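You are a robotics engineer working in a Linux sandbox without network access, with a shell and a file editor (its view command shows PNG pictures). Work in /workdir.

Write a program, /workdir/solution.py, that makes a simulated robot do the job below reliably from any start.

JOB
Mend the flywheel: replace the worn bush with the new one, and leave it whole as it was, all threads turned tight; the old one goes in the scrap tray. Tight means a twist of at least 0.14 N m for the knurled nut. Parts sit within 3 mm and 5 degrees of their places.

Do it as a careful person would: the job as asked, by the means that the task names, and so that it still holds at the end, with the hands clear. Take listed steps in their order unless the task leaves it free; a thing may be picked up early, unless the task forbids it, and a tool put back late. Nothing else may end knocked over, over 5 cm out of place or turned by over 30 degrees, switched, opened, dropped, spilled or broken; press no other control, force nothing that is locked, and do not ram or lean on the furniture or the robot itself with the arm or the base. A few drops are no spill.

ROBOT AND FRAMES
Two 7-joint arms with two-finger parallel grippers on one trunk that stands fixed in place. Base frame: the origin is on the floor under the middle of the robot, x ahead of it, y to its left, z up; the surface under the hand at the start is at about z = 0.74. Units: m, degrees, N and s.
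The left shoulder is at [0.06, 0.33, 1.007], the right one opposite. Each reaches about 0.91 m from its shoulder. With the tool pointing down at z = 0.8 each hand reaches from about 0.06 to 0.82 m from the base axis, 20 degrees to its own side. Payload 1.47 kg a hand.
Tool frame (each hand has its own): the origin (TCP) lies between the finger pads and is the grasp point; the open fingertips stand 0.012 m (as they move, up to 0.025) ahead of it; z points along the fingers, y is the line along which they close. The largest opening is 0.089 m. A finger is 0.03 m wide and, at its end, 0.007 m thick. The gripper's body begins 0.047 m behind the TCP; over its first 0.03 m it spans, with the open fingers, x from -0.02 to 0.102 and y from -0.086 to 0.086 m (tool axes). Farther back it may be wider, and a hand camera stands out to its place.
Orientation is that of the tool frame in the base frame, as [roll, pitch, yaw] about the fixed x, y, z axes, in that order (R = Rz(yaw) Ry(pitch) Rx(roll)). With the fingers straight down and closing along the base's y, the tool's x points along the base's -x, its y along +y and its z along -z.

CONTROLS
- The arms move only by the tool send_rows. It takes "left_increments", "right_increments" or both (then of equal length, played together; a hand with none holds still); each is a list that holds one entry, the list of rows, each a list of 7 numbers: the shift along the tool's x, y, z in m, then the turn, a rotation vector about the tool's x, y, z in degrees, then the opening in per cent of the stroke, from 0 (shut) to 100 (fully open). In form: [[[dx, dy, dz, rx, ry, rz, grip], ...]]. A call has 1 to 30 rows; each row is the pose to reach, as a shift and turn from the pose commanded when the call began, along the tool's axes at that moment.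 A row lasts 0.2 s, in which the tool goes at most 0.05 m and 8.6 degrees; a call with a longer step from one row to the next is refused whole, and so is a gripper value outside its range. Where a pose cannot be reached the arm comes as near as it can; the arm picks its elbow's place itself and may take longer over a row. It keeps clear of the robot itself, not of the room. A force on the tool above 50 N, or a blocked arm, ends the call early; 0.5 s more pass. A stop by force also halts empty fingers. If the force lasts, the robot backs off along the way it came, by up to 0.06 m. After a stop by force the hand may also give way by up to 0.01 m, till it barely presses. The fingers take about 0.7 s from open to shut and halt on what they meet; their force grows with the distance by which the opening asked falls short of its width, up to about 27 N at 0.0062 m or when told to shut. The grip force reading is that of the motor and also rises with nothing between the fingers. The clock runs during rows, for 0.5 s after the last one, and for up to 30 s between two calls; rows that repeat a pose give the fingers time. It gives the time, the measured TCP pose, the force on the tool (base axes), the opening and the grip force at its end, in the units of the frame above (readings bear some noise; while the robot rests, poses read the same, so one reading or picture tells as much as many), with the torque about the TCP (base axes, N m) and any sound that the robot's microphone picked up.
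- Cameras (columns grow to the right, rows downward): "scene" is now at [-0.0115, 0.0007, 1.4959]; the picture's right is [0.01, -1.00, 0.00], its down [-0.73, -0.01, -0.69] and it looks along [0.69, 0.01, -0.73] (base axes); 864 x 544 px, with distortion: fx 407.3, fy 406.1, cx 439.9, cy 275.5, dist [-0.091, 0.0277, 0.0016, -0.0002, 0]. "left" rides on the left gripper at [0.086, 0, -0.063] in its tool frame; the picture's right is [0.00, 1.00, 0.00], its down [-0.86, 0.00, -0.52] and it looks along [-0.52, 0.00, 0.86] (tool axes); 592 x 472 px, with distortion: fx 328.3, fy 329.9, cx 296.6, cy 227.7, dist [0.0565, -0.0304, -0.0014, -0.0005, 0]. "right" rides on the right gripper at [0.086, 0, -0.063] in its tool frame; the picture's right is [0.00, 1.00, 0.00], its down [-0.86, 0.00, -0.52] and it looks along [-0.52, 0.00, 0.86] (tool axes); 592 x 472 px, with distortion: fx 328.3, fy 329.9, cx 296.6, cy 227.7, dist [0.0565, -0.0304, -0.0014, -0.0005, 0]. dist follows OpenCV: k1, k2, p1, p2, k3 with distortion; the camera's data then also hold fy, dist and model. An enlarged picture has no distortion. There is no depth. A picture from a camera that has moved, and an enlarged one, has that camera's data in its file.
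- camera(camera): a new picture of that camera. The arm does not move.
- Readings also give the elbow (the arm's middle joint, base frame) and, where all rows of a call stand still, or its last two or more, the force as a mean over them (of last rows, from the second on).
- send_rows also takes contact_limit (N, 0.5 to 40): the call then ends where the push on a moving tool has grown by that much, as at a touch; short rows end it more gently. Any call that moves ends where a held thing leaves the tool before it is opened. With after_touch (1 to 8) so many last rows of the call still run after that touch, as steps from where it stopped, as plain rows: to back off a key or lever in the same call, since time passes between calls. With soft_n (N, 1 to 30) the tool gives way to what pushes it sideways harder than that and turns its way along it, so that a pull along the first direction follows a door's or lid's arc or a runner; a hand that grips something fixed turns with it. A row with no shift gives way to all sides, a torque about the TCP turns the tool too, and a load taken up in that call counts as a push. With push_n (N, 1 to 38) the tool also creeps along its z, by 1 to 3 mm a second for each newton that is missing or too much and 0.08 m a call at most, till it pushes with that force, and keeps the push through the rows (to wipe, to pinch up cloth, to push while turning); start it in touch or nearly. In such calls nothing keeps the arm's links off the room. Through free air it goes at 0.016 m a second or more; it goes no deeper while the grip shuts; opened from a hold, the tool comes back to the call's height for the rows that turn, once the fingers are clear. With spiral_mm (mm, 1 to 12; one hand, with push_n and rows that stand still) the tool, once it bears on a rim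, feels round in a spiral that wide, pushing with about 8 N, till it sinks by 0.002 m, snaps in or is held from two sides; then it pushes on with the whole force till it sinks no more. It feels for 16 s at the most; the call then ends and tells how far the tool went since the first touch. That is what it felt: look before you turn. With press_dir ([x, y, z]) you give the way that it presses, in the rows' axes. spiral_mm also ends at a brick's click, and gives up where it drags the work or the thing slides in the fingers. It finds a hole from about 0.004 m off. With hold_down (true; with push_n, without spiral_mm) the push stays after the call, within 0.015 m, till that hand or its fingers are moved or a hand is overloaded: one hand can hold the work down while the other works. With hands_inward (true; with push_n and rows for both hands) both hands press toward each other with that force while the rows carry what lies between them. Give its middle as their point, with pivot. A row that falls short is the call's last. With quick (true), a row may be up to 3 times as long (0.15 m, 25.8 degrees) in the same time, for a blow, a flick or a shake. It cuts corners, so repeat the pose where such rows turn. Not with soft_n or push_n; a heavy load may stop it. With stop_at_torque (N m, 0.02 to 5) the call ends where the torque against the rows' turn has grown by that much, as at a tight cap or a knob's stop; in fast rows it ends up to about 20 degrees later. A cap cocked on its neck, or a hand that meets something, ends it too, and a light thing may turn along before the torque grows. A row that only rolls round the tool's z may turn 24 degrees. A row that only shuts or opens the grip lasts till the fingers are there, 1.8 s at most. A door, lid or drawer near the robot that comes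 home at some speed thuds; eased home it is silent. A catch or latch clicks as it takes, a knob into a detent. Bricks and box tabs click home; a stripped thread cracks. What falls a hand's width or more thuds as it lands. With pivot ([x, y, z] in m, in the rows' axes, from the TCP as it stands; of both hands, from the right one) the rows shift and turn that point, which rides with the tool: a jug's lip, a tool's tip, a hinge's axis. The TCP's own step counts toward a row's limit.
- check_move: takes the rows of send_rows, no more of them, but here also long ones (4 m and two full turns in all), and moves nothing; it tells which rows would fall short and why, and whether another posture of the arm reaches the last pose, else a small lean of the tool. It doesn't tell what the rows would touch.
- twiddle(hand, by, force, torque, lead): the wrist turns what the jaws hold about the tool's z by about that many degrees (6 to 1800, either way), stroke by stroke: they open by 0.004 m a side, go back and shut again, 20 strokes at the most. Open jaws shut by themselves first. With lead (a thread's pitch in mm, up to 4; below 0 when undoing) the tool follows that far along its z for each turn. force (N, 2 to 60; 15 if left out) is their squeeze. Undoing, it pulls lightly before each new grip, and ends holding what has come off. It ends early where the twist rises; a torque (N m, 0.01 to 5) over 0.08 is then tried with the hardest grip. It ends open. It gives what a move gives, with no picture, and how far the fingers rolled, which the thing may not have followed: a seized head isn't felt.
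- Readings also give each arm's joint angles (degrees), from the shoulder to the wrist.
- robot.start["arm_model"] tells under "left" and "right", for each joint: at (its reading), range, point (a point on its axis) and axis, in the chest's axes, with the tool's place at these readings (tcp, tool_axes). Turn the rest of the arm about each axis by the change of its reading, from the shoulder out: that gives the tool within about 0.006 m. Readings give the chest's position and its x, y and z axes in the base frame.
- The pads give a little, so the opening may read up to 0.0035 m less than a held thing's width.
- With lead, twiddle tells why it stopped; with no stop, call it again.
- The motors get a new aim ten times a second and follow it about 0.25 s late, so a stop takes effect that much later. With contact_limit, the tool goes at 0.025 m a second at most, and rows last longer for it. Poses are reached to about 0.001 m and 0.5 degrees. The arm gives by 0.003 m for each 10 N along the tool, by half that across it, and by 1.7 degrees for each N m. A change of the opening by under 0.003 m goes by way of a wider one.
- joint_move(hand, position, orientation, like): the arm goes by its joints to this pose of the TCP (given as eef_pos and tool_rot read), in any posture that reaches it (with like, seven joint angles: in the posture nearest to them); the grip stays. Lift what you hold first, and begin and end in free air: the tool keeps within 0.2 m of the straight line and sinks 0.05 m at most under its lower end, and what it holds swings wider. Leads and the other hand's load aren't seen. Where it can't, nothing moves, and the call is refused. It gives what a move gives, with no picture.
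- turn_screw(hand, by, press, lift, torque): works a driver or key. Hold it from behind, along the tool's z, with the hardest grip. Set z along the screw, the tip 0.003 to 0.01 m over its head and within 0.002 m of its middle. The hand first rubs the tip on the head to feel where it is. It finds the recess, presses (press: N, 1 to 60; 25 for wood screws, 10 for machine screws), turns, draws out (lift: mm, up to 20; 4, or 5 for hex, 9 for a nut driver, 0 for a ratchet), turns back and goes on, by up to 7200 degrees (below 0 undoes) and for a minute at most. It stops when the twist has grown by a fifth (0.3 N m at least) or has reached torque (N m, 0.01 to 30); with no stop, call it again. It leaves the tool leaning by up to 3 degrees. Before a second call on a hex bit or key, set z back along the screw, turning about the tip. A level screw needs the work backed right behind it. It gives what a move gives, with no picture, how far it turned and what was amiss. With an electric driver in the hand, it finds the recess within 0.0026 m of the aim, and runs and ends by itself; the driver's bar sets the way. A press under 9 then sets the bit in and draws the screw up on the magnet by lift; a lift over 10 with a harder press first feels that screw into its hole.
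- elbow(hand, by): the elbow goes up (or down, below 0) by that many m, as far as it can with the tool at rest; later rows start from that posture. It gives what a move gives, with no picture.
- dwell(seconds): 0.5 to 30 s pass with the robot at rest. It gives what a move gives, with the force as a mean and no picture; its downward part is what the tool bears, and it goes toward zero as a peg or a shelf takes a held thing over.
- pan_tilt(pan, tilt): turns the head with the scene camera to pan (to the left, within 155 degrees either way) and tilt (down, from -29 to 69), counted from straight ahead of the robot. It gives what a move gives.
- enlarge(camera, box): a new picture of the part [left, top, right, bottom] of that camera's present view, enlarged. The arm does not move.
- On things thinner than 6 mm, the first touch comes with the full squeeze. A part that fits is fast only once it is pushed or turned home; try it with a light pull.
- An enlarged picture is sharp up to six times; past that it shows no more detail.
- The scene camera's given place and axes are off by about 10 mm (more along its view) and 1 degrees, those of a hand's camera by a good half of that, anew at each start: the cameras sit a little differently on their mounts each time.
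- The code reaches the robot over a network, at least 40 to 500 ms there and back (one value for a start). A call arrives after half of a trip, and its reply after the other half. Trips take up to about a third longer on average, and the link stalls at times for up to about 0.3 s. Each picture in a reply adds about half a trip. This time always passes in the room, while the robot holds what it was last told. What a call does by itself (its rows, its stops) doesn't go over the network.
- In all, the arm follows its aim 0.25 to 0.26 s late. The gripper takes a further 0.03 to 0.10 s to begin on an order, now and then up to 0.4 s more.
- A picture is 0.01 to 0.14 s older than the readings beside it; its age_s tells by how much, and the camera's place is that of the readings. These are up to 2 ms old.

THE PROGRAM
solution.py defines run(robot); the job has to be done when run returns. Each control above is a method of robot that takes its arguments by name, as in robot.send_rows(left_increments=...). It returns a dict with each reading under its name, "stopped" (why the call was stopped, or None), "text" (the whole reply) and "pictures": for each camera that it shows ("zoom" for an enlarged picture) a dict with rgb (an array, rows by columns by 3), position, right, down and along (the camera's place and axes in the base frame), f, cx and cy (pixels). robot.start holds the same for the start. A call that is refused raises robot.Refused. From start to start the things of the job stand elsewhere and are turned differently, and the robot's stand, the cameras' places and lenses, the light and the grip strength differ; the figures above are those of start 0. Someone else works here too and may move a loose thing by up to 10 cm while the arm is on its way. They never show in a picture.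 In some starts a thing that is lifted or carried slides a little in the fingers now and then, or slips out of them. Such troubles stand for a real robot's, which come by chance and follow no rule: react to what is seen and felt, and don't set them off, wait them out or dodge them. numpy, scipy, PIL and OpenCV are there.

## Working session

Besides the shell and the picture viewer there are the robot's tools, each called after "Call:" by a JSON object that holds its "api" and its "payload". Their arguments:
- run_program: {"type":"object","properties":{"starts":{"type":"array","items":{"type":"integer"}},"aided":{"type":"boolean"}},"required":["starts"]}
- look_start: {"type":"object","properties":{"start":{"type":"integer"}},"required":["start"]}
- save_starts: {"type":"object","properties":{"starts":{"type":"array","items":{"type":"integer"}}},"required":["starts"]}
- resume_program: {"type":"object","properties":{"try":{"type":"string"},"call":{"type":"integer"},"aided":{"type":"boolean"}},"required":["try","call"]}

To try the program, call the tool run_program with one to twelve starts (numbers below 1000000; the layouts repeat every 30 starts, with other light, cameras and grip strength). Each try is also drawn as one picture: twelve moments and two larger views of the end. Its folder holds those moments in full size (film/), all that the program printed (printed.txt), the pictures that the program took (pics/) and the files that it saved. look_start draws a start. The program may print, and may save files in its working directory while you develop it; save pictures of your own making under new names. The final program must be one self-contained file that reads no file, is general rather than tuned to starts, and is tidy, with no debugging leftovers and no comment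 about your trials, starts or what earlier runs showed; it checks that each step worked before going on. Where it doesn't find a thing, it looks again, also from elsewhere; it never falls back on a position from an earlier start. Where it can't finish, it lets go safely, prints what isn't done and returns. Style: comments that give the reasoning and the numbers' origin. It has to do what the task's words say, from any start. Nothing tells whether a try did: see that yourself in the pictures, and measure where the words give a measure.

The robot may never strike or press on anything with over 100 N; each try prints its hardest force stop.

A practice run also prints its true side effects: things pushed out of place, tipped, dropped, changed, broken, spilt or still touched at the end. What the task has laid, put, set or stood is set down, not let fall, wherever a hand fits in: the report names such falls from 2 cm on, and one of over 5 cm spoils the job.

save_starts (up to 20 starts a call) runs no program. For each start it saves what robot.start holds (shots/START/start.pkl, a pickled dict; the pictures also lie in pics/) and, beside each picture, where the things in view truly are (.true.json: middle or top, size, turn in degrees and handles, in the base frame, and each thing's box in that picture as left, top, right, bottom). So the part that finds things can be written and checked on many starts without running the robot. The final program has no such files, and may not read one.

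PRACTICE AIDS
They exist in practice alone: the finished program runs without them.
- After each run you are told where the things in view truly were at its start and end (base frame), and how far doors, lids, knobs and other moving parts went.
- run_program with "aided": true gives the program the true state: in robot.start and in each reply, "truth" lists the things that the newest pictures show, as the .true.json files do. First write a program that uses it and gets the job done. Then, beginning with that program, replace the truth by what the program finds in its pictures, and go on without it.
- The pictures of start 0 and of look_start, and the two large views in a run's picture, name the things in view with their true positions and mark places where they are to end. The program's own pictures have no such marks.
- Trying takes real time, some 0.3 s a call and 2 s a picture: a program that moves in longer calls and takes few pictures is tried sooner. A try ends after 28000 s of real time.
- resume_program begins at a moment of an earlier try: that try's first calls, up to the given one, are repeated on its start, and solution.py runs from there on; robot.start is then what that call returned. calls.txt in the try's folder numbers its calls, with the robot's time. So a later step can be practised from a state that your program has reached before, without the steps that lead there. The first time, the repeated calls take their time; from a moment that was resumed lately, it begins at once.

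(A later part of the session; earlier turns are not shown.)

```bash
cd /workdir; cat src/e_job.py
```

```text
# ----------------------------------------------------------------------- job

PITCH = 1.25 * MM           # an M8 thread
THREAD = 8.1 * MM           # how far above its seat the nut rests on the thread's start
TIGHT = 0.14                # N m, from the task
FIRM = 0.26                 # N m: the nut comes to a hard seat near here
SEEN = 0.5                  # a true outline scores 0.6 to 0.9, a chance one up to 0.4
UPRIGHT = [9, 9, 0.05, 1, 1, 9]     # leeway of a part whose support is known


class Part:
    """A part of the flywheel, and what is known of it. Given in mm:

    seat: its foot's height over the bench when on the spindle;
    width, level: its diameter where it is gripped, and that place's height on it;
    depth: how far the fingertips can pass that place before they meet something.
    """

    def __init__(self, name, shape, seat, width, level, depth):
        self.name, self.shape = name, shape
        self.seat, self.width, self.level, self.depth = np.array([seat, width, level, depth]) * MM
        self.pose = None        # where it is, or was last
        self.on_spindle = False
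        self.seated = False
        self.lost = False       # has to be searched for
        self.covered = False    # can't be seen or gripped till the wheel is off
        self.failed = []        # tool poses at which gripping it went wrong

    def middle(self):
        return self.pose.apply(self.shape.middle)

    def holds(self):
        """Ways to hold it, as (cost, its pose in the tool frame), the plainest first.

        The pads always close on a diameter, but the tool may be pitched about it:
        to reach farther, or to stand up a part that has fallen over. Near the
        bench a pitched pad can only grip with its lower corner.
        """
        pads = [(0, 0, self.depth), (0.5, 0, 0.009)] + [
            (cost, side * x, depth) for cost, x, depth in ((1, 0.008, 0.007), (2, 0.012, 0.003))
            for side in (-1, 1)]
        holds = [(cost + abs(pitch) / 20,
                  Pose([x, 0, fingertip(self.width) - depth], turn(Y, 180 + pitch)) @ Pose(-self.level * UP))
                 for cost, x, depth in pads for pitch in range(-170, 181, 10)]
        return sorted(holds, key=lambda hold: hold[0])


class Job:
    def __init__(self, robot):
        self.robot, self.arm = robot, Arm(robot)
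        self.worn = Part("worn bush", BUSH, 44, 22, 24, 11)
        self.new = Part("new bush", BUSH, 44, 22, 24, 11)
        self.wheel = Part("wheel", WHEEL, 48, 42.5, 24.5, 7.3)
        self.ring = Part("clutch ring", RING, 80, 36, 4, 3)
        self.nut = Part("knurled nut", NUT, 88, 39.6, 11, 7.5)
        self.parts = [self.worn, self.new, self.wheel, self.ring, self.nut]
        self.bench = 0.74       # as the task says, till it has been felt
        self.stand = self.tray = self.ground = None
        self.held = self.hold = None
        self.mount = self.arm.pose.inverse() @ View(robot.start["pictures"]["right"]).given
        self.mount_error = Pose()
        self.head_error = np.zeros(3)

    # ---- what is where

    def seat_of(self, part):
        return self.stand.moved(part.seat * UP)

    def bodies(self, without=None):
        bodies = [self.stand.apply(STAND.body)]
        if self.tray:
            bodies.append(self.tray.apply(tray_body()))
        return bodies + [part.pose.apply(part.shape.body) for part in self.parts
                         if not part.lost and part not in (without, self.held)]

    def chart(self, without=None):
        return Chart(self.ground, self.bodies(without))

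    def scrapped(self):
        """Whether the worn bush is within the tray's walls and down on its floor."""
        if not self.tray or self.worn.lost or self.worn is self.held:
            return False
        body = self.tray.inverse().apply(self.worn.pose.apply(BUSH.body))
        return np.all(np.abs(body[:, :2]) < TRAY[:2] / 2) and body[:, 2].min() < TRAY_FLOOR + 0.004

    def parking_spot(self, part):
        """Bare bench near the spindle, with room for the hand and with a bare way there.

        It stays within reach, and on the bench, even if the part is shifted.
        """
        taken = self.chart(part).layers[0] > self.bench + MM
        spots, room = Chart.GRID[::4, ::4], Chart.depth_in(~taken)[::4, ::4]
        distance = apart(spots, self.stand.p)
        # Wide stretches without bench are the leaflet and what lies beyond the edges.
        inland = Chart.depth_in(Chart.depth_in(taken) < 0.08)[::4, ::4] - 0.08
        taken &= apart(Chart.GRID, self.stand.p) > 0.075
        way = self.stand.p + np.linspace(0.3, 1, 8)[:, None, None, None] * (spots - self.stand.p)
        way_room = Chart.depth_in(~taken)[Chart.cells(way)].min(0)
        cost = (distance + 10 * np.maximum(part.shape.radius + 0.14 - distance, 0)
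                + 10 * np.maximum(part.shape.radius + 0.06 - room, 0)
                + 2 * np.maximum(part.shape.radius + 0.02 - way_room, 0) + np.maximum(0.2 - inland, 0)
                + 10 * np.maximum(np.abs(apart(spots, SHOULDER) - 0.465) - 0.135, 0))
        return spots[np.unravel_index(cost.argmin(), cost.shape)] + self.bench * UP

    # ---- looking

    def hand_view(self, picture):
        view = View(picture, self.mount_error, gap=self.arm.gap)
        view.tool = view.given @ self.mount.inverse()
        return view

    def glance(self):
        return self.hand_view(self.robot.camera(camera="right")["pictures"]["right"])

    def look_at(self, point, roll, distance):
        """A picture with the TCP that far above the point, leaning out if it is far away."""
        outward = unit((point - SHOULDER) * [1, 1, 0])
        for lean in np.arange(0, 1.3, 0.1):
            pointing = unit(lean * outward - UP)
            tool = tool_pose(point - distance * pointing, roll, pointing)
            if spare_reach(tool.moved(0.03 * UP)) > 0.008:
                self.travel(tool)
                return self.glance()
        raise Setback("the place is beyond the arm's reach")

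    def overview(self, sideways=0.0):
        """An enlarged head picture of the bench that the right arm can reach."""
        self.arm.stand_aside()
        self.robot.pan_tilt(pan=heading([0.6, sideways - 0.04]), tilt=53)
        picture = self.robot.enlarge(camera="scene", box=[216, 136, 648, 408])["pictures"]["zoom"]
        view = View(picture)
        view.camera = view.given.moved(self.head_error)
        return view

    def flywheel_sightings(self, view):
        """The likeliest places of the flywheel in a head picture.

        The leaflet shows wheels too, but only the real one has green round it.
        """
        places = Chart.GRID[::2, ::2].reshape(-1, 3) + self.bench * UP
        places = places[view.sees(places) & (apart(places, SHOULDER) < 0.78)]
        places = places[~view.shows("green", places[None] + 0.08 * UP)[0]]
        places = places[view.shows("green", places[:, None] + circle(0.08, 0.06, 24)).mean(1) > 0.3]
        tiles = np.round(places / 0.08) @ [1, 100, 0]
        found = []
        for tile in np.unique(tiles):
            here = places[tiles == tile]
            centre = Pose(here.mean(0))
            found.append(locate(view, FLYWHEEL, spins(FLYWHEEL, centre), here - centre.p, UPRIGHT, 2.5 * MM))
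        found.sort(key=lambda result: -result[1])
        self.note("sightings", [(r.p.round(3), round(q, 2)) for r, q in found[:3]])  #DEV
        return [Pose(pose.p, turn(UP, heading(pose.R[:, 0]))) for pose, score in found[:3] if score > 0.25]

    def find_flywheel(self):
        for sideways in (0, -0.2, 0.2):
            view = self.overview(sideways)
            for sighting in self.flywheel_sightings(view):
                self.place_stand(sighting, view)
                try:
                    stand = self.measure_flywheel()
                except Setback:
                    continue
                seen, _ = locate(view, FLYWHEEL, [stand], lattice(2 * MM, 0.06, 0.06, 0), UPRIGHT, 1.5 * MM)
                self.head_error = stand.p - seen.p
                view.camera = view.given.moved(self.head_error)
                self.place_stand(stand, view)
                return
        raise GiveUp("the flywheel was not found")

    def place_stand(self, stand, view):
        self.stand, self.bench, self.ground = stand, stand.p[2], None
        for part in self.parts:
            part.pose = self.seat_of(part)
            part.lost = part is self.new
            part.on_spindle = part.seated = not part.lost
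        self.survey(view)

    def measure_flywheel(self):
        """Look from all round and from two heights, and feel the nut's top."""
        views, seen_at = [], []
        stand, reach = self.stand, 0.045
        for roll, distance in ((30, 0.09), (120, 0.07), (210, 0.07), (210, 0.02), (120, 0.02), (30, 0.02)):
            view = self.look_at(stand.apply(FLYWHEEL.height * UP), roll, distance)
            guess, _ = locate(view, FLYWHEEL, spins(FLYWHEEL, stand)[4:9], lattice(2.5 * MM, reach, reach, 0.02),
                              [9, 9, 9, 0.05, 0.05, 9], 1.5 * MM)
            pose, score = locate(view, FLYWHEEL, [guess], lattice(MM, 0.004, 0.004, 0.006), [9, 9, 9, 1, 1, 2])
            self.note("cal view", roll, (pose.p * 1000).round(1), round(score, 2))  #DEV
            if score < SEEN - 0.1:
                raise Setback("this is not the flywheel")
            views.append(view)
            seen_at.append(pose)
            stand = Pose([*np.mean([seen.p for seen in seen_at], 0)[:2], self.bench], guess.R)
            reach = 0.025
        # Views from straight above can't tell a lower bench from a higher camera.
        self.arm.open(0)
        top = tool_pose(stand.apply((FLYWHEEL.height + fingertip(0)) * UP), 30)
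        self.arm.move(top.moved(0.012 * UP))
        if not self.arm.probe(top.moved(-0.02 * UP), MM, 3):
            raise Setback("the nut was not felt")
        bench = self.arm.pose.p[2] - fingertip(0) - FLYWHEEL.height
        self.note("felt", bench, self.arm.force)  #DEV
        self.arm.move(self.arm.pose.moved(0.015 * UP))
        self.mount_error, stand = calibrate(views, seen_at, bench)
        self.note("calibrated", calibrate.x.round(2), stand.p, [round(view.scores(FLYWHEEL, stand)[0], 2) for view in views])  #DEV
        if np.mean([view.scores(FLYWHEEL, stand)[0] for view in views]) < SEEN:
            self.mount_error = Pose()
            raise Setback("the views of the flywheel do not agree")
        return stand

    def survey(self, view):
        """Chart the bench from a head picture; give the places where something new shows."""
        self.tray = find_tray(view, self.stand.p, 0.42)
        if self.new.lost:
            # Other kits farther along the bench have brass parts too.
            brass = view.shows("brass", Chart.GRID + (self.bench + 0.015) * UP)
            for place in self.blobs(brass, self.stand.p):
                pose, score = locate(view, BUSH, [Pose(place)], lattice(1.5 * MM, 0.02, 0.02, 0), UPRIGHT)
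                self.note("brass", pose.p.round(3), round(score, 2))  #DEV
                if score > SEEN and apart(place, self.stand.p) < 0.42:
                    self.new.pose, self.new.lost = Pose(pose.p), False
                    break
        before = self.ground
        self.ground = clutter_heights(view, self.bench, np.vstack(self.bodies()))
        if before is not None:
            return (self.ground > self.bench + MM) & (Chart.widened(before, 0.005) < self.bench + MM)

    def blobs(self, mask, near):
        """The middles of a chart mask's patches of 1.5 square cm or more, the nearest first."""
        _, labels, stats, _ = cv2.connectedComponentsWithStats(mask.astype(np.uint8))
        large = np.flatnonzero(stats[:, cv2.CC_STAT_AREA] * Chart.CELL ** 2 > 1.5e-4)
        places = [Chart.GRID[labels == label].mean(0) + self.bench * UP for label in large if label]
        return sorted(places, key=lambda place: apart(place, near))

    def confirm(self, part):
        """Correct a loose part's pose from a new picture; give how far off it was."""
        pose, score = locate(self.glance(), part.shape, spins(part.shape, part.pose),
                             lattice(1.5 * MM, 0.024, 0.024, 0), UPRIGHT)
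        self.note("confirm", part, pose, score)  #DEV
        if score < SEEN:
            raise Setback("it is not where it was expected")
        shift = apart(pose.p, part.pose.p)
        part.pose = levelled(pose)
        return shift

    def check_hold(self):
        """See how the part sits between the pads, where it can slide and swivel."""
        part = self.held
        view = self.hand_view(self.robot.enlarge(camera="right", box=[148, 180, 444, 416])["pictures"]["zoom"])
        expected, gripped = view.tool @ self.hold, Pose(part.level * UP)
        guesses = [(expected @ gripped).moved(0, turn(view.tool.R[:, 1], tilt)) @ gripped.inverse()
                   for tilt in range(-20, 21, 4)]
        pose, score = locate(view, part.shape, guesses, lattice(MM, 0.012, 0, 0.009) @ view.tool.R.T,
                             [9, 0.5, 9, 0.3, 9, 2], axes=view.tool.R)
        self.note("hold", part, pose, score, "slid", ((pose.p - expected.p) @ view.tool.R * 1000).round(1))  #DEV
        if score < SEEN - 0.1:
            raise Setback("it sits awry in the fingers")
        self.hold = view.tool.inverse() @ pose

    def search(self, part):
        """Look for a lost part: where it was last, where the bench has changed, on the stand."""
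        last = part.middle()
        if self.search_near(part, last):
            return True
        changed = self.survey(self.overview())
        if not part.lost:
            return True
        places = self.blobs(changed, last)[:5] + [self.stand.p] + ([self.tray.p] if self.tray else [])
        return any(self.search_near(part, place, (75, 165, 300)) for place in places)

    def search_near(self, part, place, rolls=(30, 120, 230)):
        """Find a part, however it lies, from three sides."""
        others = [other.pose.apply(other.shape.body) for other in self.parts
                  if other is not part and not other.lost]
        others = np.vstack(others + [self.stand.apply(STAND.body)])

        def plausible(pose):
            overlap = part.shape.contains(pose.inverse().apply(others)).sum()
            brass = np.mean([view.shows("brass", pose.apply(part.shape.body[None, ::10])) for view in views])
            return (pose.apply(part.shape.body)[:, 2].min() > self.bench - 0.005
                    and overlap < 0.15 * len(part.shape.body) and (brass > 0.25) == (part is self.new))

        around = np.r_[place[:2], self.bench + (0.05 if apart(place, self.stand.p) < 0.1 else 0.02)]
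        self.arm.open(0.089)
        try:
            views = [self.look_at(around, roll, 0.13) for roll in rolls]
        except Setback:
            return False
        pose, score = hunt(views, part.shape, around, plausible)
        self.note("hunt", part, pose, score)  #DEV
< truncated lines 292-335 >
... (3, -15), (5, 30), (5, -30), (20, 90), (20, -90)):
            if tilt and (part is self.wheel or any(best < cost for best, _ in found)):
                break
            tipped = Pose(R=turn(hold.R[1], tilt))
            lowest = tipped.apply(part.shape.body)[:, 2].min()
            tool = tipped.moved(-np.r_[tipped.apply(part.shape.middle)[:2], lowest]) @ hold.inverse()
            found += rated([Pose(spot, turn(UP, a)) @ tool for a in range(0, 360, 15)], points, chart, cost)
        return found

    def choose(self, options):
        """The cheapest of (cost, tool pose, ...) that hits nothing and is truly in reach."""
        self.arm.raise_elbow()
        refused = []
        for cost, tool, *rest in sorted(options, key=lambda option: option[0]):
            if cost > 50 or len(refused) > 10:
                break
            if not any(alike(tool, other) for other in refused):
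                self.note("option", round(cost, 1), "roll", round(roll_of(tool)), "lean", round(angle(tool.axis, -UP)), "spare", round(spare_reach(tool), 3))  #DEV
                if self.arm.reaches(tool.moved(0.05 * UP), tool):
                    return (tool, *rest)
                refused.append(tool)
        raise NoRoom("the hand can't get there")

    def plan_grip(self, part, spot):
        """The tool pose and opening to grip a part with, so that it can be set down on the spot."""
        chart, options = self.chart(part), []
        for cost, hold in part.holds():
            if any(best < cost for best, _, _ in options):
                break
            tools = [part.pose @ Pose(R=turn(UP, a)) @ hold.inverse() for a in range(0, 360, 15)]
            tools = [tool for tool in tools if not any(alike(tool, bad) for bad in part.failed)]
            grips = [(grip_cost, tool, part.width + play) for extra, play in ((0, 0.022), (1, 0.009))
                     for grip_cost, tool in rated(tools, hand_points(part.width + play), chart, cost + extra)]
            if grips:
                later = min([c for c, _ in self.placings(part, hold, spot, chart)], default=np.inf)
                options += [(grip_cost + later, tool, gap) for grip_cost, tool, gap in grips]
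        return self.choose(options)

    # ---- handling the parts

    def pick_up(self, part, spot):
        arm = self.arm
        if part is self.nut and part.on_spindle and part.pose.axis[2] > 0.99:
            self.unscrew()
        else:
            # A loose part has to be seen to stay put under the waiting hand.
            for _ in range(5):
                tool, gap = self.plan_grip(part, spot)
                arm.open(gap)
                # In the plane of the pads, so that they pass the part by.
                above = tool.moved(0.05 * unit(UP - tool.R[2, 1] * tool.R[:, 1]))
                self.travel(above)
                if part.on_spindle:
                    break
                before = part.middle()
                if self.confirm(part) < 0.003:
                    tool = tool.moved(part.middle() - before)
                    break
            else:
                raise Setback("it does not keep still")
            part.failed.append(tool)
            near = tool.moved(0.1 * (above.p - tool.p))
            if arm.probe(near, 0.004, 8) or (arm.probe(tool, 0.0015, 5) and arm.pose.p[2] > tool.p[2] + 0.002):
                raise Setback("the fingers met something")
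            arm.grip(part.width)
            part.failed.pop()
        self.held, self.hold = part, arm.pose.inverse() @ part.pose
        self.hold.p[1] -= self.hold.apply(part.level * UP)[1]       # the pads centre it
        clear = self.bench + STAND.height + 0.015 if apart(part.middle(), self.stand.p) < part.shape.radius else 0
        part.on_spindle = part.seated = False
        lift = max(0.02, clear - part.pose.apply(part.shape.body)[:, 2].min())
        # The wheel, the heaviest part, weighs 6.5 N.
        if arm.probe(arm.pose.moved(lift * UP), 0.005, 20):
            raise Setback("it is caught on something")

    def release(self):
        part, arm = self.held, self.arm
        part.pose, self.held = arm.pose @ self.hold, None
        arm.open(part.width + 0.016)
        self.rise(0.055)

    def set_down(self, spot):
        """Lower the held part till it bears, and let go; False if it meets something first."""
        part, arm = self.held, self.arm
        tool, = self.choose(self.placings(part, self.hold, spot, self.chart()))
        self.travel(tool.moved(0.03 * UP))
        if arm.probe(tool.moved(0.01 * UP), 0.004, 4):
            self.rise(0.02)
            return False
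        if not arm.probe(tool.moved(-0.012 * UP), 0.0012, 6 if part is self.wheel else 3):
            raise Setback("nothing bore it")
        self.note("down", (arm.pose.p - tool.p).round(4), arm.force)  #DEV
        self.release()
        part.pose = Pose([*part.middle()[:2], spot[2]], swing(part.pose.axis, UP) @ part.pose.R)
        self.confirm(part)
        return True

    def park(self, part):
        if not self.held:
            self.pick_up(part, self.parking_spot(part))
        for _ in range(3):
            spot = self.parking_spot(part)
            if self.set_down(spot):
                return
            self.ground[apart(Chart.GRID, spot) < part.shape.radius + 0.02] = self.bench + BUSH.height
        raise GiveUp("there is no bare bench to park on")

    def scrap(self, part):
        if not any(self.survey(self.overview(sideways)) is not None and self.tray for sideways in (0, 0.2, -0.2)):
            raise GiveUp("the scrap tray was not found")
        self.pick_up(part, self.tray.apply(TRAY_FLOOR * UP))
        for _ in range(5):
            # The tray is loose: it has to be seen to stay put under the bush.
            tool, = self.choose(self.placings(part, self.hold, self.tray.apply(TRAY_FLOOR * UP), self.chart()))
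            self.travel(tool.moved(-0.09 * tool.axis))
            before, tray = self.tray, find_tray(self.glance(), self.tray.p, 0.2)
            self.note("tray", before.p, tray and tray.p, find_tray.share)  #DEV
            if not tray:
                raise Setback("the tray is not where it was")
            self.tray = tray
            if apart(tray.p, before.p) < 0.012 and self.set_down(tray.apply(TRAY_FLOOR * UP)):
                self.tray = find_tray(self.glance(), tray.p, 0.2) or tray
                return
        raise Setback("it found no rest in the tray")

    def fit_on(self, part):
        arm, seat = self.arm, self.seat_of(part)
        if part is self.nut:
            seat = seat.moved(THREAD * UP)
        self.pick_up(part, self.parking_spot(part))
        clear = (self.bench + STAND.height + 0.006 - seat.p[2]) * UP
        for attempt in range(3):
            if attempt:
                self.rise(clear[2] + 0.005 + seat.p[2] - (arm.pose @ self.hold).p[2])
            # Only the bush is long enough to go on with the tool leaning.
            if angle(self.hold.axis, -UP) > (25 if part is self.new else 6):
                return self.park(part)
            # The six spokes look the same every 60 degrees.
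            tools = [seat @ Pose(R=turn(UP, a)) @ self.hold.inverse()
                     for a in range(0, 360, 60 if part is self.wheel else 10)]
            tool, = self.choose(rated(tools, hand_points(part.width + 0.016), self.chart()))
            seat = tool @ self.hold
            self.travel(tool.moved(clear))
            self.check_hold()
            if angle(self.hold.axis, -UP) > (25 if part is self.new else 6):
                return self.park(part)
            tool = seat @ self.hold.inverse()
            arm.align(tool.moved(clear))
            if self.slide_on(tool):
                break
        else:
            raise Setback("it would not go down the spindle")
        if part is self.nut:
            self.screw_down()
        self.release()
        part.on_spindle = True
        self.check_seat(part)

    def slide_on(self, tool):
        """Lower the held part down the spindle, giving way where it rubs; tell if it got home."""
        arm = self.arm
        arm.rest(4)
        tare, aim = arm.force, tool
        for _ in range(6):
            arm.probe(aim.moved(-0.003 * UP), 0.002, 8 if self.held is self.wheel else 5)
            arm.rest(4)
            self.note("slide", ((arm.pose.p - tool.p) * 1000).round(1), arm.force - tare)  #DEV
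            if arm.pose.p[2] < tool.p[2] + 1.1 * MM:
                return True
            rub = (arm.force - tare) * [1, 1, 0]
            if np.linalg.norm(rub) < 1.5:
                return False
            aim = aim.moved(0.6 * MM * unit(rub))
            arm.move(Pose([*aim.p[:2], arm.pose.p[2] + 0.003], aim.R))
        return False

    def check_seat(self, part):
        """The task's measure: within 3 mm and 5 degrees of its place."""
        seat = self.seat_of(part)
        pose, score = locate(self.glance(), part.shape, [seat], lattice(MM, MM, MM, 0.02), [0.2, 0.2, 9, 5, 5, 5])
        self.note("seat", part, pose, score, ((pose.p - seat.p) * 1000).round(1), turn_vector(pose.R @ seat.R.T).round(1))  #DEV
        if (score < SEEN - 0.1 or np.linalg.norm(pose.p - seat.p) > 3 * MM or angle(pose.axis, UP) > 5
                or part is self.wheel and angle(pose.R[:, 0], seat.R[:, 0]) > 4):
            raise Setback("it is not seen in its seat")
        part.pose, part.seated = seat, True

    # ---- the nut

    def regrip_nut(self, roll):
        """Let go of the nut, wind the wrist to that roll, and grip again."""
        arm, nut = self.arm, self.nut
        arm.open(nut.width + 0.016)
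        arm.roll(roll - roll_of(arm.pose))
        tool = tool_pose(nut.pose.p + (nut.level - nut.depth + fingertip(nut.width)) * UP, roll)
        arm.move(tool, 0.006)
        arm.grip(nut.width)

    def turn_nut(self, degrees, **options):
        """Turn it clockwise, following the thread; tell whether the twist ended that."""
        arm, start = self.arm, roll_of(self.arm.pose)
        stopped = arm.roll(degrees, PITCH * degrees / 360, **options)
        self.nut.pose = self.nut.pose.moved(-PITCH * (roll_of(arm.pose) - start) / 360 * UP)
        self.note("turned", round(roll_of(arm.pose) - start), stopped, arm.twist, arm.force, round((self.nut.pose.p[2] - self.seat_of(self.nut).p[2]) * 1000, 2))  #DEV
        return stopped

    def unscrew(self):
        """Undo the nut stroke by stroke, till it follows a light pull."""
        arm, nut = self.arm, self.nut
        nut.pose, nut.seated = Pose([*self.stand.p[:2], nut.pose.p[2]]), False
        self.travel(tool_pose(nut.pose.p + 0.055 * UP, ROLL_TO))
        for _ in range(14):     # the thread is about eight strokes long
            self.regrip_nut(ROLL_TO)
            self.turn_nut(ROLL_FROM - ROLL_TO)
            start = arm.pose
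            if not arm.probe(start.moved(0.005 * UP), MM, 4):
                nut.pose = nut.pose.moved(arm.pose.p - start.p)
                return
            arm.move(start)
        raise GiveUp("the nut does not come off")

    def screw_down(self):
        """Run the nut down its thread, and tighten it in small steps by the wrist's torque."""
        arm, nut = self.arm, self.nut
        seat = self.seat_of(nut)
        nut.pose = seat.moved(THREAD * UP)
        for _ in range(12):
            near = nut.pose.p[2] - seat.p[2] < 2 * MM
            if self.turn_nut(ROLL_TO - roll_of(arm.pose), step=11 if near else 24, stop_at_torque=TIGHT):
                break
            nut.pose.p[2] = max(nut.pose.p[2], seat.p[2])
            self.regrip_nut(ROLL_FROM)
        else:
            raise Setback("the thread does not take")
        # That stop comes late and springs back, so it proves nothing.
        self.regrip_nut(120)
        for _ in range(30):
            self.turn_nut(3)
            twist = self.mean_twist()
            self.note("twist", twist)  #DEV
            if twist > FIRM:
                break
        else:
            raise Setback("it does not get tight")
        self.hold = arm.pose.inverse() @ seat

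    def mean_twist(self):
        """One reading is good to 0.03 N m, so four are averaged where it matters."""
        readings = [self.arm.twist]
        while len(readings) < 4 and np.mean(readings) > TIGHT:
            self.arm.rest(1)
            readings.append(self.arm.twist)
        return np.mean(readings)

    # ---- the order of work

    def next_step(self):
        """What to do next, and with which part, as things stand; None when all is done."""
        wanted = self.parts[1:]
        stack = [part for part in self.parts if part.on_spindle]
        strays = [part for part in self.parts if not (part.on_spindle or part.covered or part.lost)
                  and apart(part.middle(), self.stand.p) < WHEEL.radius + (0 if part.shape is BUSH else 0.04)]
        if strays:
            return self.park, strays[-1]
        if stack and (stack != wanted[:len(stack)] or not stack[-1].seated
                      or any(part.covered for part in self.parts)):
            return self.scrap if stack[-1] is self.worn else self.park, stack[-1]
        if not self.scrapped():
            return self.scrap, self.worn
        if stack != wanted:
            return self.fit_on, wanted[len(stack)]
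        return None

    def recover(self, part):
        """After a setback: get the hand empty and clear, and doubt where the part is."""
        arm = self.arm
        if self.held and arm.load:
            pose = arm.pose @ self.hold
            if apart(pose.p, self.stand.p) > part.shape.radius or pose.p[2] > self.bench + STAND.height:
                self.rise(0.01)
                return self.park(part)
        if self.held:
            part.pose, self.held = arm.pose @ self.hold, None
        part.lost, part.on_spindle, part.seated = True, False, False
        arm.open(max(arm.gap, part.width + 0.016))
        self.rise(0.06)

    def mend(self):
        withdraw_left_hand(self.robot)
        self.find_flywheel()
        for _ in range(30):     # eight steps, if nothing goes wrong
            for part in self.parts:
                part.covered &= self.wheel.on_spindle
                if part.lost and not part.covered and not self.search(part):
                    if not self.wheel.on_spindle:
                        raise GiveUp(f"the {part.name} was not found")
                    part.covered = True
            step = self.next_step()
            if not step:
                return self.arm.stand_aside()
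            action, part = step
            self.note("STEP", action.__name__, part.name)  #DEV
            try:
                action(part)
            except Setback as setback:
                print(f"{part.name}: {setback}")
                self.recover(part)
        raise GiveUp("too many setbacks")


def run(robot):
    job = Job(robot)
    try:
        job.mend()
    except (GiveUp, Setback, robot.Refused) as reason:
        raise  #DEV
        print("Not finished:", reason)
```

```bash
cd /workdir; sed -n 288,340p src/e_job.py; cat src/d_arm.py; cat src/z_dev.py; cat src/x_insert.py; cat build.sh; cat ed.py
```

```text
        except Setback:
            return False
        pose, score = hunt(views, part.shape, around, plausible)
        self.note("hunt", part, pose, score)  #DEV
        if score < SEEN:
            return False
        if part is self.ring and pose.axis[2] < 0:
            pose = pose @ Pose(RING.height * UP, turn(X, 180))      # its faces are alike
        part.pose, part.lost = levelled(pose), False
        part.on_spindle = apart(part.middle(), self.stand.p) < 0.008 and angle(pose.axis, UP) < 40
        self.ground[apart(Chart.GRID, part.middle()) < part.shape.radius + 0.035] = self.bench
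        return True

    # ---- moving

    def travel(self, goal):
        """Go to the goal, or to above it, 1 cm clear of all and otherwise low.

        What slips then has not far to fall. Yet all stays above a bush's height,
        in case one has been moved unseen.
        """
        arm, chart, points = self.arm, self.chart(), hand_points(self.arm.gap)
        if self.held:
            points = np.vstack([points, self.hold.apply(self.held.shape.body[::5])])
        route = [arm.pose] + arm.route(goal, 0.022)
        heights = np.array([
            pose.p[2] + max(0, chart.overlaps(pose.apply(points))[2] + 0.01,
                            self.bench + BUSH.height + 0.008 - pose.apply(points)[:, 2].min())
            for pose in route])
        end = Pose([*goal.p[:2], heights[-1]], goal.R)
        # One hump, which begins a row early and ends a row late, with even slopes.
        heights = np.minimum(np.maximum.accumulate(heights), np.maximum.accumulate(heights[::-1])[::-1])
        rows_apart = np.abs(np.subtract.outer(*[np.arange(len(route))] * 2))
        heights = np.max(heights - 0.02 * np.maximum(rows_apart - 1, 0), 1)
        way = [Pose([*pose.p[:2], height], pose.R) for pose, height in zip(route, heights)]
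        arm.follow(upright_steps(arm.pose, way[0]) + way[1:] + upright_steps(way[-1], end) + [end] * 2)

    def rise(self, height):
        self.arm.move(self.arm.pose.moved(max(height, 0.01) * UP), 0.008)

    def placings(self, part, hold, spot, chart):
        """Tool poses, with costs, that set a part so held down on a spot.

        A part let down within 30 degrees of upright rights itself. One that is
        upside down has to be laid on its side first, and gripped anew.
        """
        found, points = [], hand_points(part.width + 0.016)
        for cost, tilt in ((0, 0), (3, 15), (3, -15), (5, 30), (5, -30), (20, 90), (20, -90)):
            if tilt and (part is self.wheel or any(best < cost for best, _ in found)):
                break
            tipped = Pose(R=turn(hold.R[1], tilt))
            lowest = tipped.apply(part.shape.body)[:, 2].min()
            tool = tipped.moved(-np.r_[tipped.apply(part.shape.middle)[:2], lowest]) @ hold.inverse()


# ----------------------------------------------------------------------- arm

SHOULDER = np.array([0.06, -0.33, 1.007])
# The wrist's roll: 0 with the camera toward the shoulder, growing clockwise as
# seen from above. The last joint's stops lie 5 degrees either side of 0.
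ROLL_FROM, ROLL_TO = 25, 335


def tool_pose(point, roll, pointing=-UP):
    upright = turn(UP, heading(point - SHOULDER) - roll) @ np.diag([-1.0, 1, -1])
    return Pose(point, swing(-UP, pointing) @ upright)


def roll_of(tool):
    camera_side = swing(tool.axis, -UP) @ tool.R[:, 0]
    return (heading(tool.p - SHOULDER) + 180 - heading(camera_side)) % 360


def spare_reach(tool):
    """Upper arm and forearm span 0.649 m, to 0.247 behind and 0.076 beside the TCP."""
    wrist = tool.inverse().apply(SHOULDER) + 0.247 * UP
    return 0.649 - np.hypot(np.hypot(*wrist[:2]) - 0.076, wrist[2])


def awkwardness(tool):
    """A pose's cost to the arm: 1 for each 15 degrees of lean, more near its limits."""
    lean = angle(tool.axis, -UP)
    if lean > 62:
        return np.inf
    spare = min(spare_reach(tool), spare_reach(tool.moved(0.06 * UP)))
    roll = roll_of(tool)
    if spare < 0.004 or not ROLL_FROM - 5 <= roll <= ROLL_TO + 5:
        return np.inf
    # Leaning to the side uses up some of the last joint's range.
    sideways = abs(90 - angle(tool.axis, unit(np.cross(UP, tool.p - SHOULDER))))
    cramped = max(0, abs(roll - 180) + 1.5 * sideways - 150)
    return lean / 15 + max(0, 0.02 - spare) * 50 + cramped / 10 + roll / 300


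def rated(tools, points, chart, extra=0):
    """(cost, pose) for those tool poses that the arm can take."""
    costs = [awkwardness(tool) for tool in tools]
    return [(extra + cost + chart.crowding(tool.apply(points)), tool)
            for cost, tool in zip(costs, tools) if cost < np.inf]


class Arm:
    """The right arm, with its newest readings."""

    def __init__(self, robot):
        self.robot = robot
        self.opening = 100
        self.load = None        # the width of what the fingers hold
        self.read(robot.start)

    def read(self, reply):
        self.pose = Pose(reply["right_eef_pos"], Rotation.from_euler(
            "xyz", reply["right_tool_rot"], degrees=True).as_matrix())
        self.gap, self.elbow = reply["right_finger_gap"], np.array(reply["right_elbow"])
        self.force = np.array(reply.get("right_mean force", reply["right_wrist_force"]))
        self.twist = reply["right_moment"][2]

    def rows_to(self, poses):
        steps = [self.pose.inverse() @ pose for pose in poses]
        return [np.r_[step.p, turn_vector(step.R), self.opening].tolist() for step in steps]

    def send(self, rows, **options):
        """Play the rows; tell whether a limit among the options ended them."""
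        reply = self.robot.send_rows(right_increments=[rows], **options)
        self.read(reply)
        if self.load and self.gap < 0.7 * self.load:
            self.load = None
            raise Setback("it slipped out of the fingers")
        if "out of reach" in reply["text"]:
            raise Setback("the arm fell short")
        if reply["stopped"] and (not options or "left the tool" in reply["stopped"]):
            raise Setback(reply["stopped"])
        return bool(reply["stopped"])

    def follow(self, poses, **options):
        return any(self.send(self.rows_to(poses[i:i + 30]), **options)
                   for i in range(0, len(poses), 30))

    def route(self, goal, step):
        """A straight way, on which the wrist never rolls across its stops."""
        start = self.pose
        rolls = np.array([roll_of(start), roll_of(goal)])
        swept = abs(heading(goal.p - SHOULDER) - heading(start.p - SHOULDER) - rolls[1] + rolls[0])
        count = max(np.linalg.norm(goal.p - start.p) / step,
                    (swept + 1.5 * angle(start.axis, goal.axis)) / 7)
        return [tool_pose(start.p + t * (goal.p - start.p), rolls @ [1 - t, t],
                          unit(start.axis + t * (goal.axis - start.axis)))
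                for t in np.linspace(0, 1, 2 + int(count))[1:]]

    def move(self, goal, step=0.02):
        # Two more rows let the arm catch up with its aim.
        self.follow(self.route(goal, step) + [goal] * 2)

    def align(self, goal):
        """Move, and again until the pose reads right to 0.3 mm."""
        for _ in range(3):
            self.move(goal)
            if np.linalg.norm(self.pose.p - goal.p) < 0.3 * MM:
                return

    def probe(self, goal, step, newtons):
        """Move until something resists; tell whether something did."""
        return self.follow(self.route(goal, step) + [goal], contact_limit=newtons)

    def roll(self, degrees, advance=0.0, step=24, **options):
        shares = np.linspace(0, 1, 2 + int(abs(degrees) / step))[1:]
        return self.send([[0, 0, float(advance * s), 0, 0, float(degrees * s), self.opening]
                          for s in shares], **options)

    def rest(self, rows=3):
        """Stand still, which also gives the force as a mean."""
        self.send([[0, 0, 0, 0, 0, 0, self.opening]] * rows)

    def open(self, gap):
        self.load, self.opening = None, float(min(100, 100 * gap / 0.089))
        self.rest(1)

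    def grip(self, width):
        self.opening = 0
        self.rest(1)
        if abs(self.gap - width) > 3.5 * MM:
            raise Setback(f"the fingers closed to {self.gap / MM:.0f} mm, not {width / MM:.0f}")
        self.load = width

    def reaches(self, *poses):
        route = self.route(poses[0], 0.1)
        rows = self.rows_to(route[::1 + len(route) // 20] + list(poses))
        return "every row is in reach" in self.robot.check_move(right_increments=[rows])["text"]

    def raise_elbow(self):
        """The elbow drifts aside in time. Straight above the arm's line it gives the
        longest reach and leaves the last joint its whole range."""
        for _ in range(10):
            if abs((self.elbow - SHOULDER) @ unit(np.cross(UP, self.pose.apply(-0.247 * UP) - SHOULDER))) < 0.05:
                return
            before = self.elbow
            self.read(self.robot.elbow(hand="right", by=0.3))
            if np.linalg.norm(self.elbow - before) < 0.003:
                return

    def stand_aside(self):
        """Out of the head camera's view, with the elbow up."""
        self.read(self.robot.joint_move(hand="right", position=[0.53, -0.52, 1.03],
                                        orientation=[180, 0, 98], like=[-22, 15, 0, 95, 0, 70, -120]))


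def withdraw_left_hand(robot):
    """The left hand only has to clear the view and the right arm's way."""
    tool = Pose(robot.start["left_eef_pos"], Rotation.from_euler(
        "xyz", robot.start["left_tool_rot"], degrees=True).as_matrix())
    shift = tool.inverse().apply(np.array([0.3, 0.5, 1.1]))
    shares = np.linspace(0, 1, 2 + int(np.linalg.norm(shift) / 0.04))[1:]
    robot.send_rows(left_increments=[[[*(s * shift).tolist(), 0, 0, 0, 100] for s in shares]])


# ======================= DEV WRAPPER (never in the final program) =======================
import pickle, time, traceback, builtins
np.set_printoptions(precision=4, suppress=True, linewidth=200, legacy='1.25') if int(np.__version__[0]) > 1 else np.set_printoptions(precision=4, suppress=True, linewidth=200)
NAMES = {'wheel': 'spoked wheel'}
class Spy:
    def __init__(s, robot):
        s.r = robot; s.start = robot.start; s.Refused = robot.Refused; s.n = 0; s.t = 0; s.truth = {}; s.log = open('log.txt', 'w'); s.hook = None
    def say(s, *a): builtins.print(f'[{s.n} {s.t}]', *a, file=s.log); s.log.flush()
    def __getattr__(s, name):
        def call(**k):
            if s.hook: k = s.hook(name, k) or k
            try: o = getattr(s.r, name)(**k)
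            except s.Refused as e: s.say('REFUSED', name, str(e)[:300]); raise
            s.n += 1; s.t = o.get('t', s.t); s.last = o
            if 'right_joint angles' in o: s.q = [round(x) for x in o['right_joint angles']]
            if o.get('pictures'):
                pickle.dump(o, open(f'snap{s.n:03d}.pkl', 'wb')); s.truth = {t['name']: t for t in o.get('truth', [])}
            ex = [l[:200] for l in o['text'].split('\n') if l and not l.startswith(('left_', 'right_', 'chest', 'head', 't:', 'right joints allow', 'left joints allow')) and 'as much as was asked' not in l and 'every row is in reach' not in l]
            if ex and name not in ('camera', 'enlarge', 'pan_tilt', 'elbow'): s.say('  !!', name, ex, s.q)
            return o
        return call
def _note(self, *a):
    a = list(a)
    if len(a) > 2 and isinstance(a[1], Part) and a[2] is not None:
        part, pose = a[1:3]; t = self.robot.truth.get(NAMES.get(part.name, part.name)); m = pose.apply(part.shape.middle)
        a[1:4] = [part.name, m.round(4), 'tilt %.1f' % angle(pose.axis, UP), 'q %.2f' % a[3]] + (['ERR', ((m - t['centre']) * 1000).round(1), 'true tilt', t['tilt']] if t else [])
    elif len(a) > 1 and isinstance(a[1], Part): a[1] = a[1].name
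    self.robot.say(*a)
Job.note = _note
EXTRA = None
def run(robot):
    global print
    spy = Spy(robot); job = Job(spy); t0 = time.process_time()
    def print(*a): builtins.print(*a); spy.say('PRINT', *a)
    try:
        if EXTRA: EXTRA(job)
        else: job.mend()
        spy.say('DONE cpu', round(time.process_time() - t0))
    except BaseException as e:
        spy.say('FAIL', traceback.format_exc()); builtins.print('FAIL', repr(e))
_slide=Job.slide_on
def slide(self,tool):
    a=self.arm; r=self.robot; top=a.pose; lim=8 if self.held is self.wheel else 5
    def d(): return ((a.pose.p-tool.p)*1000).round(1).tolist()
    for off,mode in [((1.2,0),'p'),((0,-2),'p'),((-2.5,0),'s'),((2,2),'s')]:
        o=np.r_[off,0]*MM; a.align(Pose([*(tool.p+o)[:2],top.p[2]],tool.R)); out=[]
        for k in range(3):
            if mode=='s' and k:
                t=r.t; a.send([[0,0,0,0,0,0,0]]*3,push_n=10,spiral_mm=4); out+=['spiral',round(r.t-t),d(),a.force.round(0).tolist()]
            else:
                a.probe(Pose([*a.pose.p[:2],tool.p[2]-0.003],tool.R),0.002,lim); out.append(d())
            if d()[2]<1.1: break
        r.say('EXP',self.held.name,off,mode,*out); a.move(Pose([*a.pose.p[:2],top.p[2]],tool.R),0.005)
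    self.check_hold(); a.align(top)
    return _slide(self,tool)
Job.slide_on=slide
#!/bin/bash
# build.sh [dev]  -> m.py (importable, with DEV lines) and solution.py
cd /workdir; cat src/[a-e]_*.py > m.py
if [ "$1" = dev ]; then cat m.py src/z_dev.py ${2:-/dev/null} > solution.py; elif [ "$1" = final ]; then grep -v '#DEV' m.py > solution.py; fi
def sub(f,*pairs):
    p='/workdir/src/'+{'a':'a_geometry','b':'b_vision','c':'c_chart','d':'d_arm','e':'e_job','z':'z_dev'}[f]+'.py'; s=open(p).read()
    for a,b in zip(pairs[::2],pairs[1::2]):
        if isinstance(a,tuple):
            assert s.count(a[0])==1,(s.count(a[0]),a[0]); i=s.index(a[0]); j=s.index(a[1],i) if a[1] else len(s); s=s[:i]+b+s[j:]
        else:
            assert s.count(a)==1,(s.count(a),a); s=s.replace(a,b)
    open(p,'w').write(s)
```

```bash
cd /workdir; cat src/a_geometry.py src/c_chart.py
```

```text
"""Replace the flywheel's worn bush, with the right arm.

On the spindle sit, from below: bush, spoked wheel, clutch ring, knurled nut.
The upper three are taken off and parked on bare bench, the worn bush is stood
in the scrap tray, and the stack is built up again on the new bush.

The head camera tells roughly where things are. The hand camera, calibrated on
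the flywheel itself, places each part by fitting its outline to the picture's
edges. Heights and the nut's twist are felt. Units: m, degrees, N.
"""
import functools
import itertools

import cv2
import numpy as np
from scipy.spatial.transform import Rotation

MM = 0.001
X, Y, UP = np.eye(3)


class Setback(Exception):
    """A step did not work, but may after a fresh look."""


class NoRoom(Setback):
    """The hand can't get to a place."""


class GiveUp(Exception):
    """The job cannot be finished."""


# ------------------------------------------------------------------ geometry

def unit(v):
    return v / np.maximum(np.linalg.norm(v, axis=-1, keepdims=True), 1e-12)


def apart(a, b):
    """Distance as seen from above."""
    return np.linalg.norm(a[..., :2] - b[..., :2], axis=-1)


def turn(axis, degrees=1.0):
    return Rotation.from_rotvec(np.radians(degrees) * axis).as_matrix()


def turn_vector(R):
    return np.degrees(Rotation.from_matrix(R).as_rotvec())


def angle(a, b):
    return np.degrees(np.arccos(np.clip(a @ b, -1, 1)))


def swing(a, b):
    """The shortest turn that takes direction a to b."""
    return turn(unit(np.cross(a, b) + 1e-9 * Y), angle(a, b))


def heading(v):
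    return np.degrees(np.arctan2(v[1], v[0]))


def circle(radius, height, count):
    t = np.linspace(0, 2 * np.pi, count, endpoint=False)
    return np.c_[radius * np.cos(t), radius * np.sin(t), np.full(count, height)]


def lattice(step, *reach):
    """Grid points within the given reach of the origin along x, y and z."""
    ticks = [np.arange(-round(r / step), round(r / step) + 1) * step for r in reach]
    return np.stack(np.meshgrid(*ticks, indexing="ij"), -1).reshape(-1, 3)


class Pose:
    """A frame: its origin p, and its axes as the columns of R."""

    def __init__(self, p=(0, 0, 0), R=np.eye(3)):
        self.p, self.R = np.array(p, float), R
        self.axis = R[:, 2]

    def __matmul__(self, other):
        return Pose(self.apply(other.p), self.R @ other.R)

    def apply(self, points):
        return points @ self.R.T + self.p

    def inverse(self):
        return Pose(-self.p @ self.R, self.R.T)

    def moved(self, shift, by=np.eye(3)):
        """Shifted, and turned about its own origin."""
        return Pose(self.p + shift, by @ self.R)


def levelled(pose):
    """A part seen within 3 degrees of upright is upright."""
    return pose.moved(0, swing(pose.axis, UP)) if angle(pose.axis, UP) < 3 else pose


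def alike(a, b):
    return apart(a.p, b.p) < 0.015 and np.linalg.norm(turn_vector(a.R @ b.R.T)) < 22


def upright_steps(start, end):
    """Rows of 2 cm at most, straight up or down."""
    rise = end.p[2] - start.p[2]
    return [start.moved(h * UP) for h in np.linspace(0, rise, 2 + int(abs(rise) / 0.02))[1:]]


class Shape:
    """A turned part, in mm, with its foot at the origin and its axis along z.

    tubes: its body, as (radius, from height, to height); bore: the hole's radius;
    edges: the circles that show in a picture, as (radius, height);
    spoked: the height of the wheel's spokes and rim, if it has them.
    """

    SPOKE = np.array([3.2, 27, 52]) * MM    # own radius; free length from, to
    RIM = np.array([60, 7]) * MM            # radius of its middle line; own radius

    def __init__(self, tubes, bore, edges, spoked=0):
        self.tubes, self.edges = np.array(tubes) * MM, np.array(edges) * MM
        self.bore, self.spoked = bore * MM, spoked * MM
        self.height = self.tubes[:, 2].max()
        self.radius = self.RIM.sum() if spoked else self.tubes[:, 0].max()
        self.middle = self.height / 2 * UP
        cells = lattice(2 * MM, self.radius, self.radius, self.height / 2) + self.middle
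        self.body = np.vstack([circle(r, h, 48) for r, *ends in self.tubes for h in ends]
                              + [cells[self.contains(cells)]])
        if spoked:
            lengths = np.arange(*self.SPOKE[1:], 2 * MM)[:, None]
            self.body = np.vstack([self.body] + [lengths * way + (self.spoked + self.SPOKE[0]) * UP
                                                 for way in circle(1, 0, 6)])

    def contains(self, points):
        """Which points lie in a tube or the rim, deeper than the edges themselves."""
        r, h = np.hypot(points[..., 0], points[..., 1]), points[..., 2]
        inside = np.zeros(h.shape, bool)
        for radius, low, high in self.tubes:
            inside |= (r >= self.bore) & (r < radius - 0.2 * MM) & (h >= low) & (h <= high)
        if self.spoked:
            inside |= np.hypot(r - self.RIM[0], h - self.spoked) < self.RIM[1] - 0.3 * MM
        return inside

    def outline(self, eye, with_rim):
        """Edge points, 2 mm apart, that can be seen from eye, and their tangents."""
        step = 2 * MM
        points = [circle(r, h, max(20, int(2 * np.pi * r / step))) for r, h in self.edges]
        tangents = [unit(np.cross(UP, p)) for p in points]
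        rods = [(r, np.arange(low + step / 2, high, step)[:, None] * UP, UP)
                for r, low, high in self.tubes]
        if self.spoked:
            lengths = np.arange(*self.SPOKE[1:], step)[:, None]
            rods += [(self.SPOKE[0], lengths * way + self.spoked * UP, way)
                     for way in circle(1, 0, 6)]
            if with_rim:
                # Only the rim's middle shows: its flanks mirror the bench.
                line = circle(self.RIM[0], self.spoked, 60)
                rods.append((0.7 * self.RIM[1], line, unit(np.cross(UP, line))))
        for radius, line, way in rods:
            # A round rod shows the two lines where the sight grazes it.
            sight = eye - line
            sight -= np.sum(sight * way, 1, keepdims=True) * way
            k = radius / np.maximum(np.linalg.norm(sight, axis=1, keepdims=True), radius)
            aside = np.sqrt(1 - k * k) * np.cross(way, unit(sight))
            for side in (-1, 1):
                points.append(line + radius * (k * unit(sight) + side * aside))
                tangents.append(np.broadcast_to(side * way, line.shape))
        self.label = np.concatenate([np.full(len(p), i) for i, p in enumerate(points)])  #DEV
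        points, tangents = np.vstack(points), np.vstack(tangents)
        # A point is hidden where its line of sight passes through the body.
        ray = points + np.geomspace(1.5 * MM, 0.07, 28)[:, None, None] * unit(eye - points)
        seen = ~self.contains(ray).any(0)
        self.label = self.label[seen]  #DEV
        return points[seen], tangents[seen]


# Sizes as measured on the parts; a chamfer makes a face smaller than its tube.
NUT = Shape([(9, 0, 6), (19.8, 6, 16)], 4.8,
            [(19, 16), (19.7, 15.3), (5, 16), (19.6, 6.8), (8.7, 0), (5, 0)])
RING = Shape([(18, 0, 8)], 7.2, [(17.4, 8), (17.9, 7.5), (7.45, 8), (17.9, 0.5), (7, 0.5)])
BUSH = Shape([(17.5, 0, 4), (10.9, 4, 35)], 7.2,
             [(17.5, 0), (17.5, 4), (9.65, 35), (7.5, 35), (7.5, 0)])
WHEEL = Shape([(26, 0, 3), (21.4, 3, 31), (20, 31, 32)], 11.6,
              [(20, 32), (21, 31), (12, 32), (11.2, 31.2), (26, 3.3)], 12.7)
# The whole flywheel, from the bench up: hub, ring and nut.
FLYWHEEL = Shape([(21.7, 51, 80), (18, 80, 88), (19.8, 94, 104)], 0,
                 [(19.1, 104), (4.7, 104)], 60.7)
# The bare stand: base plate (a square, taken as round), cone, collar, spindle, M8 tip.
STAND = Shape([(56, 0, 8), (23, 8, 36), (12, 36, 44), (6, 44, 87), (4, 87, 98)], 0, [])
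TRAY = np.array([0.11, 0.085, 0.022])
TRAY_FLOOR = 0.004


def tray_body():
    points = lattice(2 * MM, *TRAY[:2] / 2, 0)
    wall = np.any(np.abs(points[:, :2]) > TRAY[:2] / 2 - 4 * MM, 1)
    return np.vstack([points + TRAY_FLOOR * UP, points[wall] + TRAY[2] * UP])


# ---------------------------------------------------------- room for the hand

class Chart:
    """How high things stand on the bench, cell by cell."""

    CELL = 2.5 * MM
    GRID = (lattice(CELL, 0.5, 0.65, 0) + [0.6, -0.1, 0]).reshape(401, 521, 3)
    MARGINS = np.array([0, 5, 12.5, 25]) * MM
    PENALTIES = np.array([30, 5, 1.5, 0.5])     # for coming within each margin of a thing

    def __init__(self, ground, bodies):
        heights = ground.astype(np.float32)
        for body in bodies:
            np.maximum.at(heights, self.cells(body), body[:, 2])
        self.layers = np.array([self.widened(heights, margin) for margin in self.MARGINS])

    @classmethod
    def cells(cls, points):
        index = np.round((points - cls.GRID[0, 0])[..., :2] / cls.CELL).astype(int)
        return tuple(np.moveaxis(np.clip(index, 0, np.array(cls.GRID.shape[:2]) - 1), -1, 0))

    @classmethod
    def widened(cls, heights, margin):
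        size = 2 * round(margin / cls.CELL) + 1
        return cv2.dilate(heights, cv2.getStructuringElement(cv2.MORPH_ELLIPSE, (size, size)))

    @classmethod
    def depth_in(cls, mask):
        """For each cell, how far it is to the mask's border."""
        return cv2.distanceTransform(mask.astype(np.uint8), cv2.DIST_L2, 5) * cls.CELL

    def overlaps(self, points):
        """For each margin, how far the points would have to rise to be clear."""
        return np.max(self.layers[(slice(None), *self.cells(points))] - points[:, 2], 1)

    def crowding(self, points):
        return self.PENALTIES @ np.clip(self.overlaps(points) / (3 * MM), 0, 2)


def clutter_heights(view, bench, known):
    """Chart heights of whatever the head camera shows, but bench and the known points.

    A thing is no higher than where green shows behind it. That leaves the
    leaflets unbounded; they lean back, rising by 2 in 1 from their foot.
    """
    explained = np.zeros(view.rgb.shape[:2], np.float32)
    columns, rows = view.project(known[view.sees(known)]).astype(int).T
    explained[rows, columns] = 1
    size = 2 * int(0.01 * view.scale(known[0])) + 1
    bare = np.maximum(view.colours["green"], cv2.dilate(explained, np.ones((size, size))))
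    bare = cv2.morphologyEx(bare, cv2.MORPH_CLOSE, np.ones((5, 5)))
    covered = np.logical_and.accumulate(
        [sample(bare, view.project(Chart.GRID + (bench + h) * UP)) < 0.5
         for h in np.arange(0, 0.28, 0.02)])
    heights = np.minimum(0.02 * covered.sum(0), 0.04 + 2 * Chart.depth_in(covered[0]))
    # What is out of view is no place to park on, but no wall either.
    return bench + np.where(view.sees(Chart.GRID + bench * UP), heights, 0.02)


@functools.lru_cache
def hand_points(gap):
    """The hand's outside in the tool frame, at most 1 cm apart."""
    def box(*spans):
        ticks = [np.linspace(a, b, 2 + int((b - a) / 0.01)) for a, b in spans]
        points = np.stack(np.meshgrid(*ticks), -1).reshape(-1, 3)
        return points[np.any(points == np.array(spans)[:, 1], 1) | (points[:, 0] == spans[0][0])]

    face, tip = gap / 2, fingertip(gap)
    half = np.vstack([
        box((-0.015, 0.015), (face, face + 0.008), (tip - 0.02, tip)),              # pad
        box((-0.015, 0.015), (face, face + 0.014), (tip - 0.035, tip - 0.02)),
        box((-0.012, 0.012), (face, face + 0.028), (-0.047, tip - 0.035)),          # knuckle
        box((-0.008, 0.008), (face, 0.055 + 0.5 * face), (-0.047, -0.028)),
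        box((-0.02, 0.02), (0, 0.066 + 0.45 * face), (-0.09, -0.047)),              # body
        box((0.02, 0.105), (0, 0.018), (-0.09, -0.047)),                            # camera
        box((-0.05, 0.045), (0, 0.055), (-0.13, -0.08))])                           # wrist
    return np.vstack([half, half * [1, -1, 1]])
```

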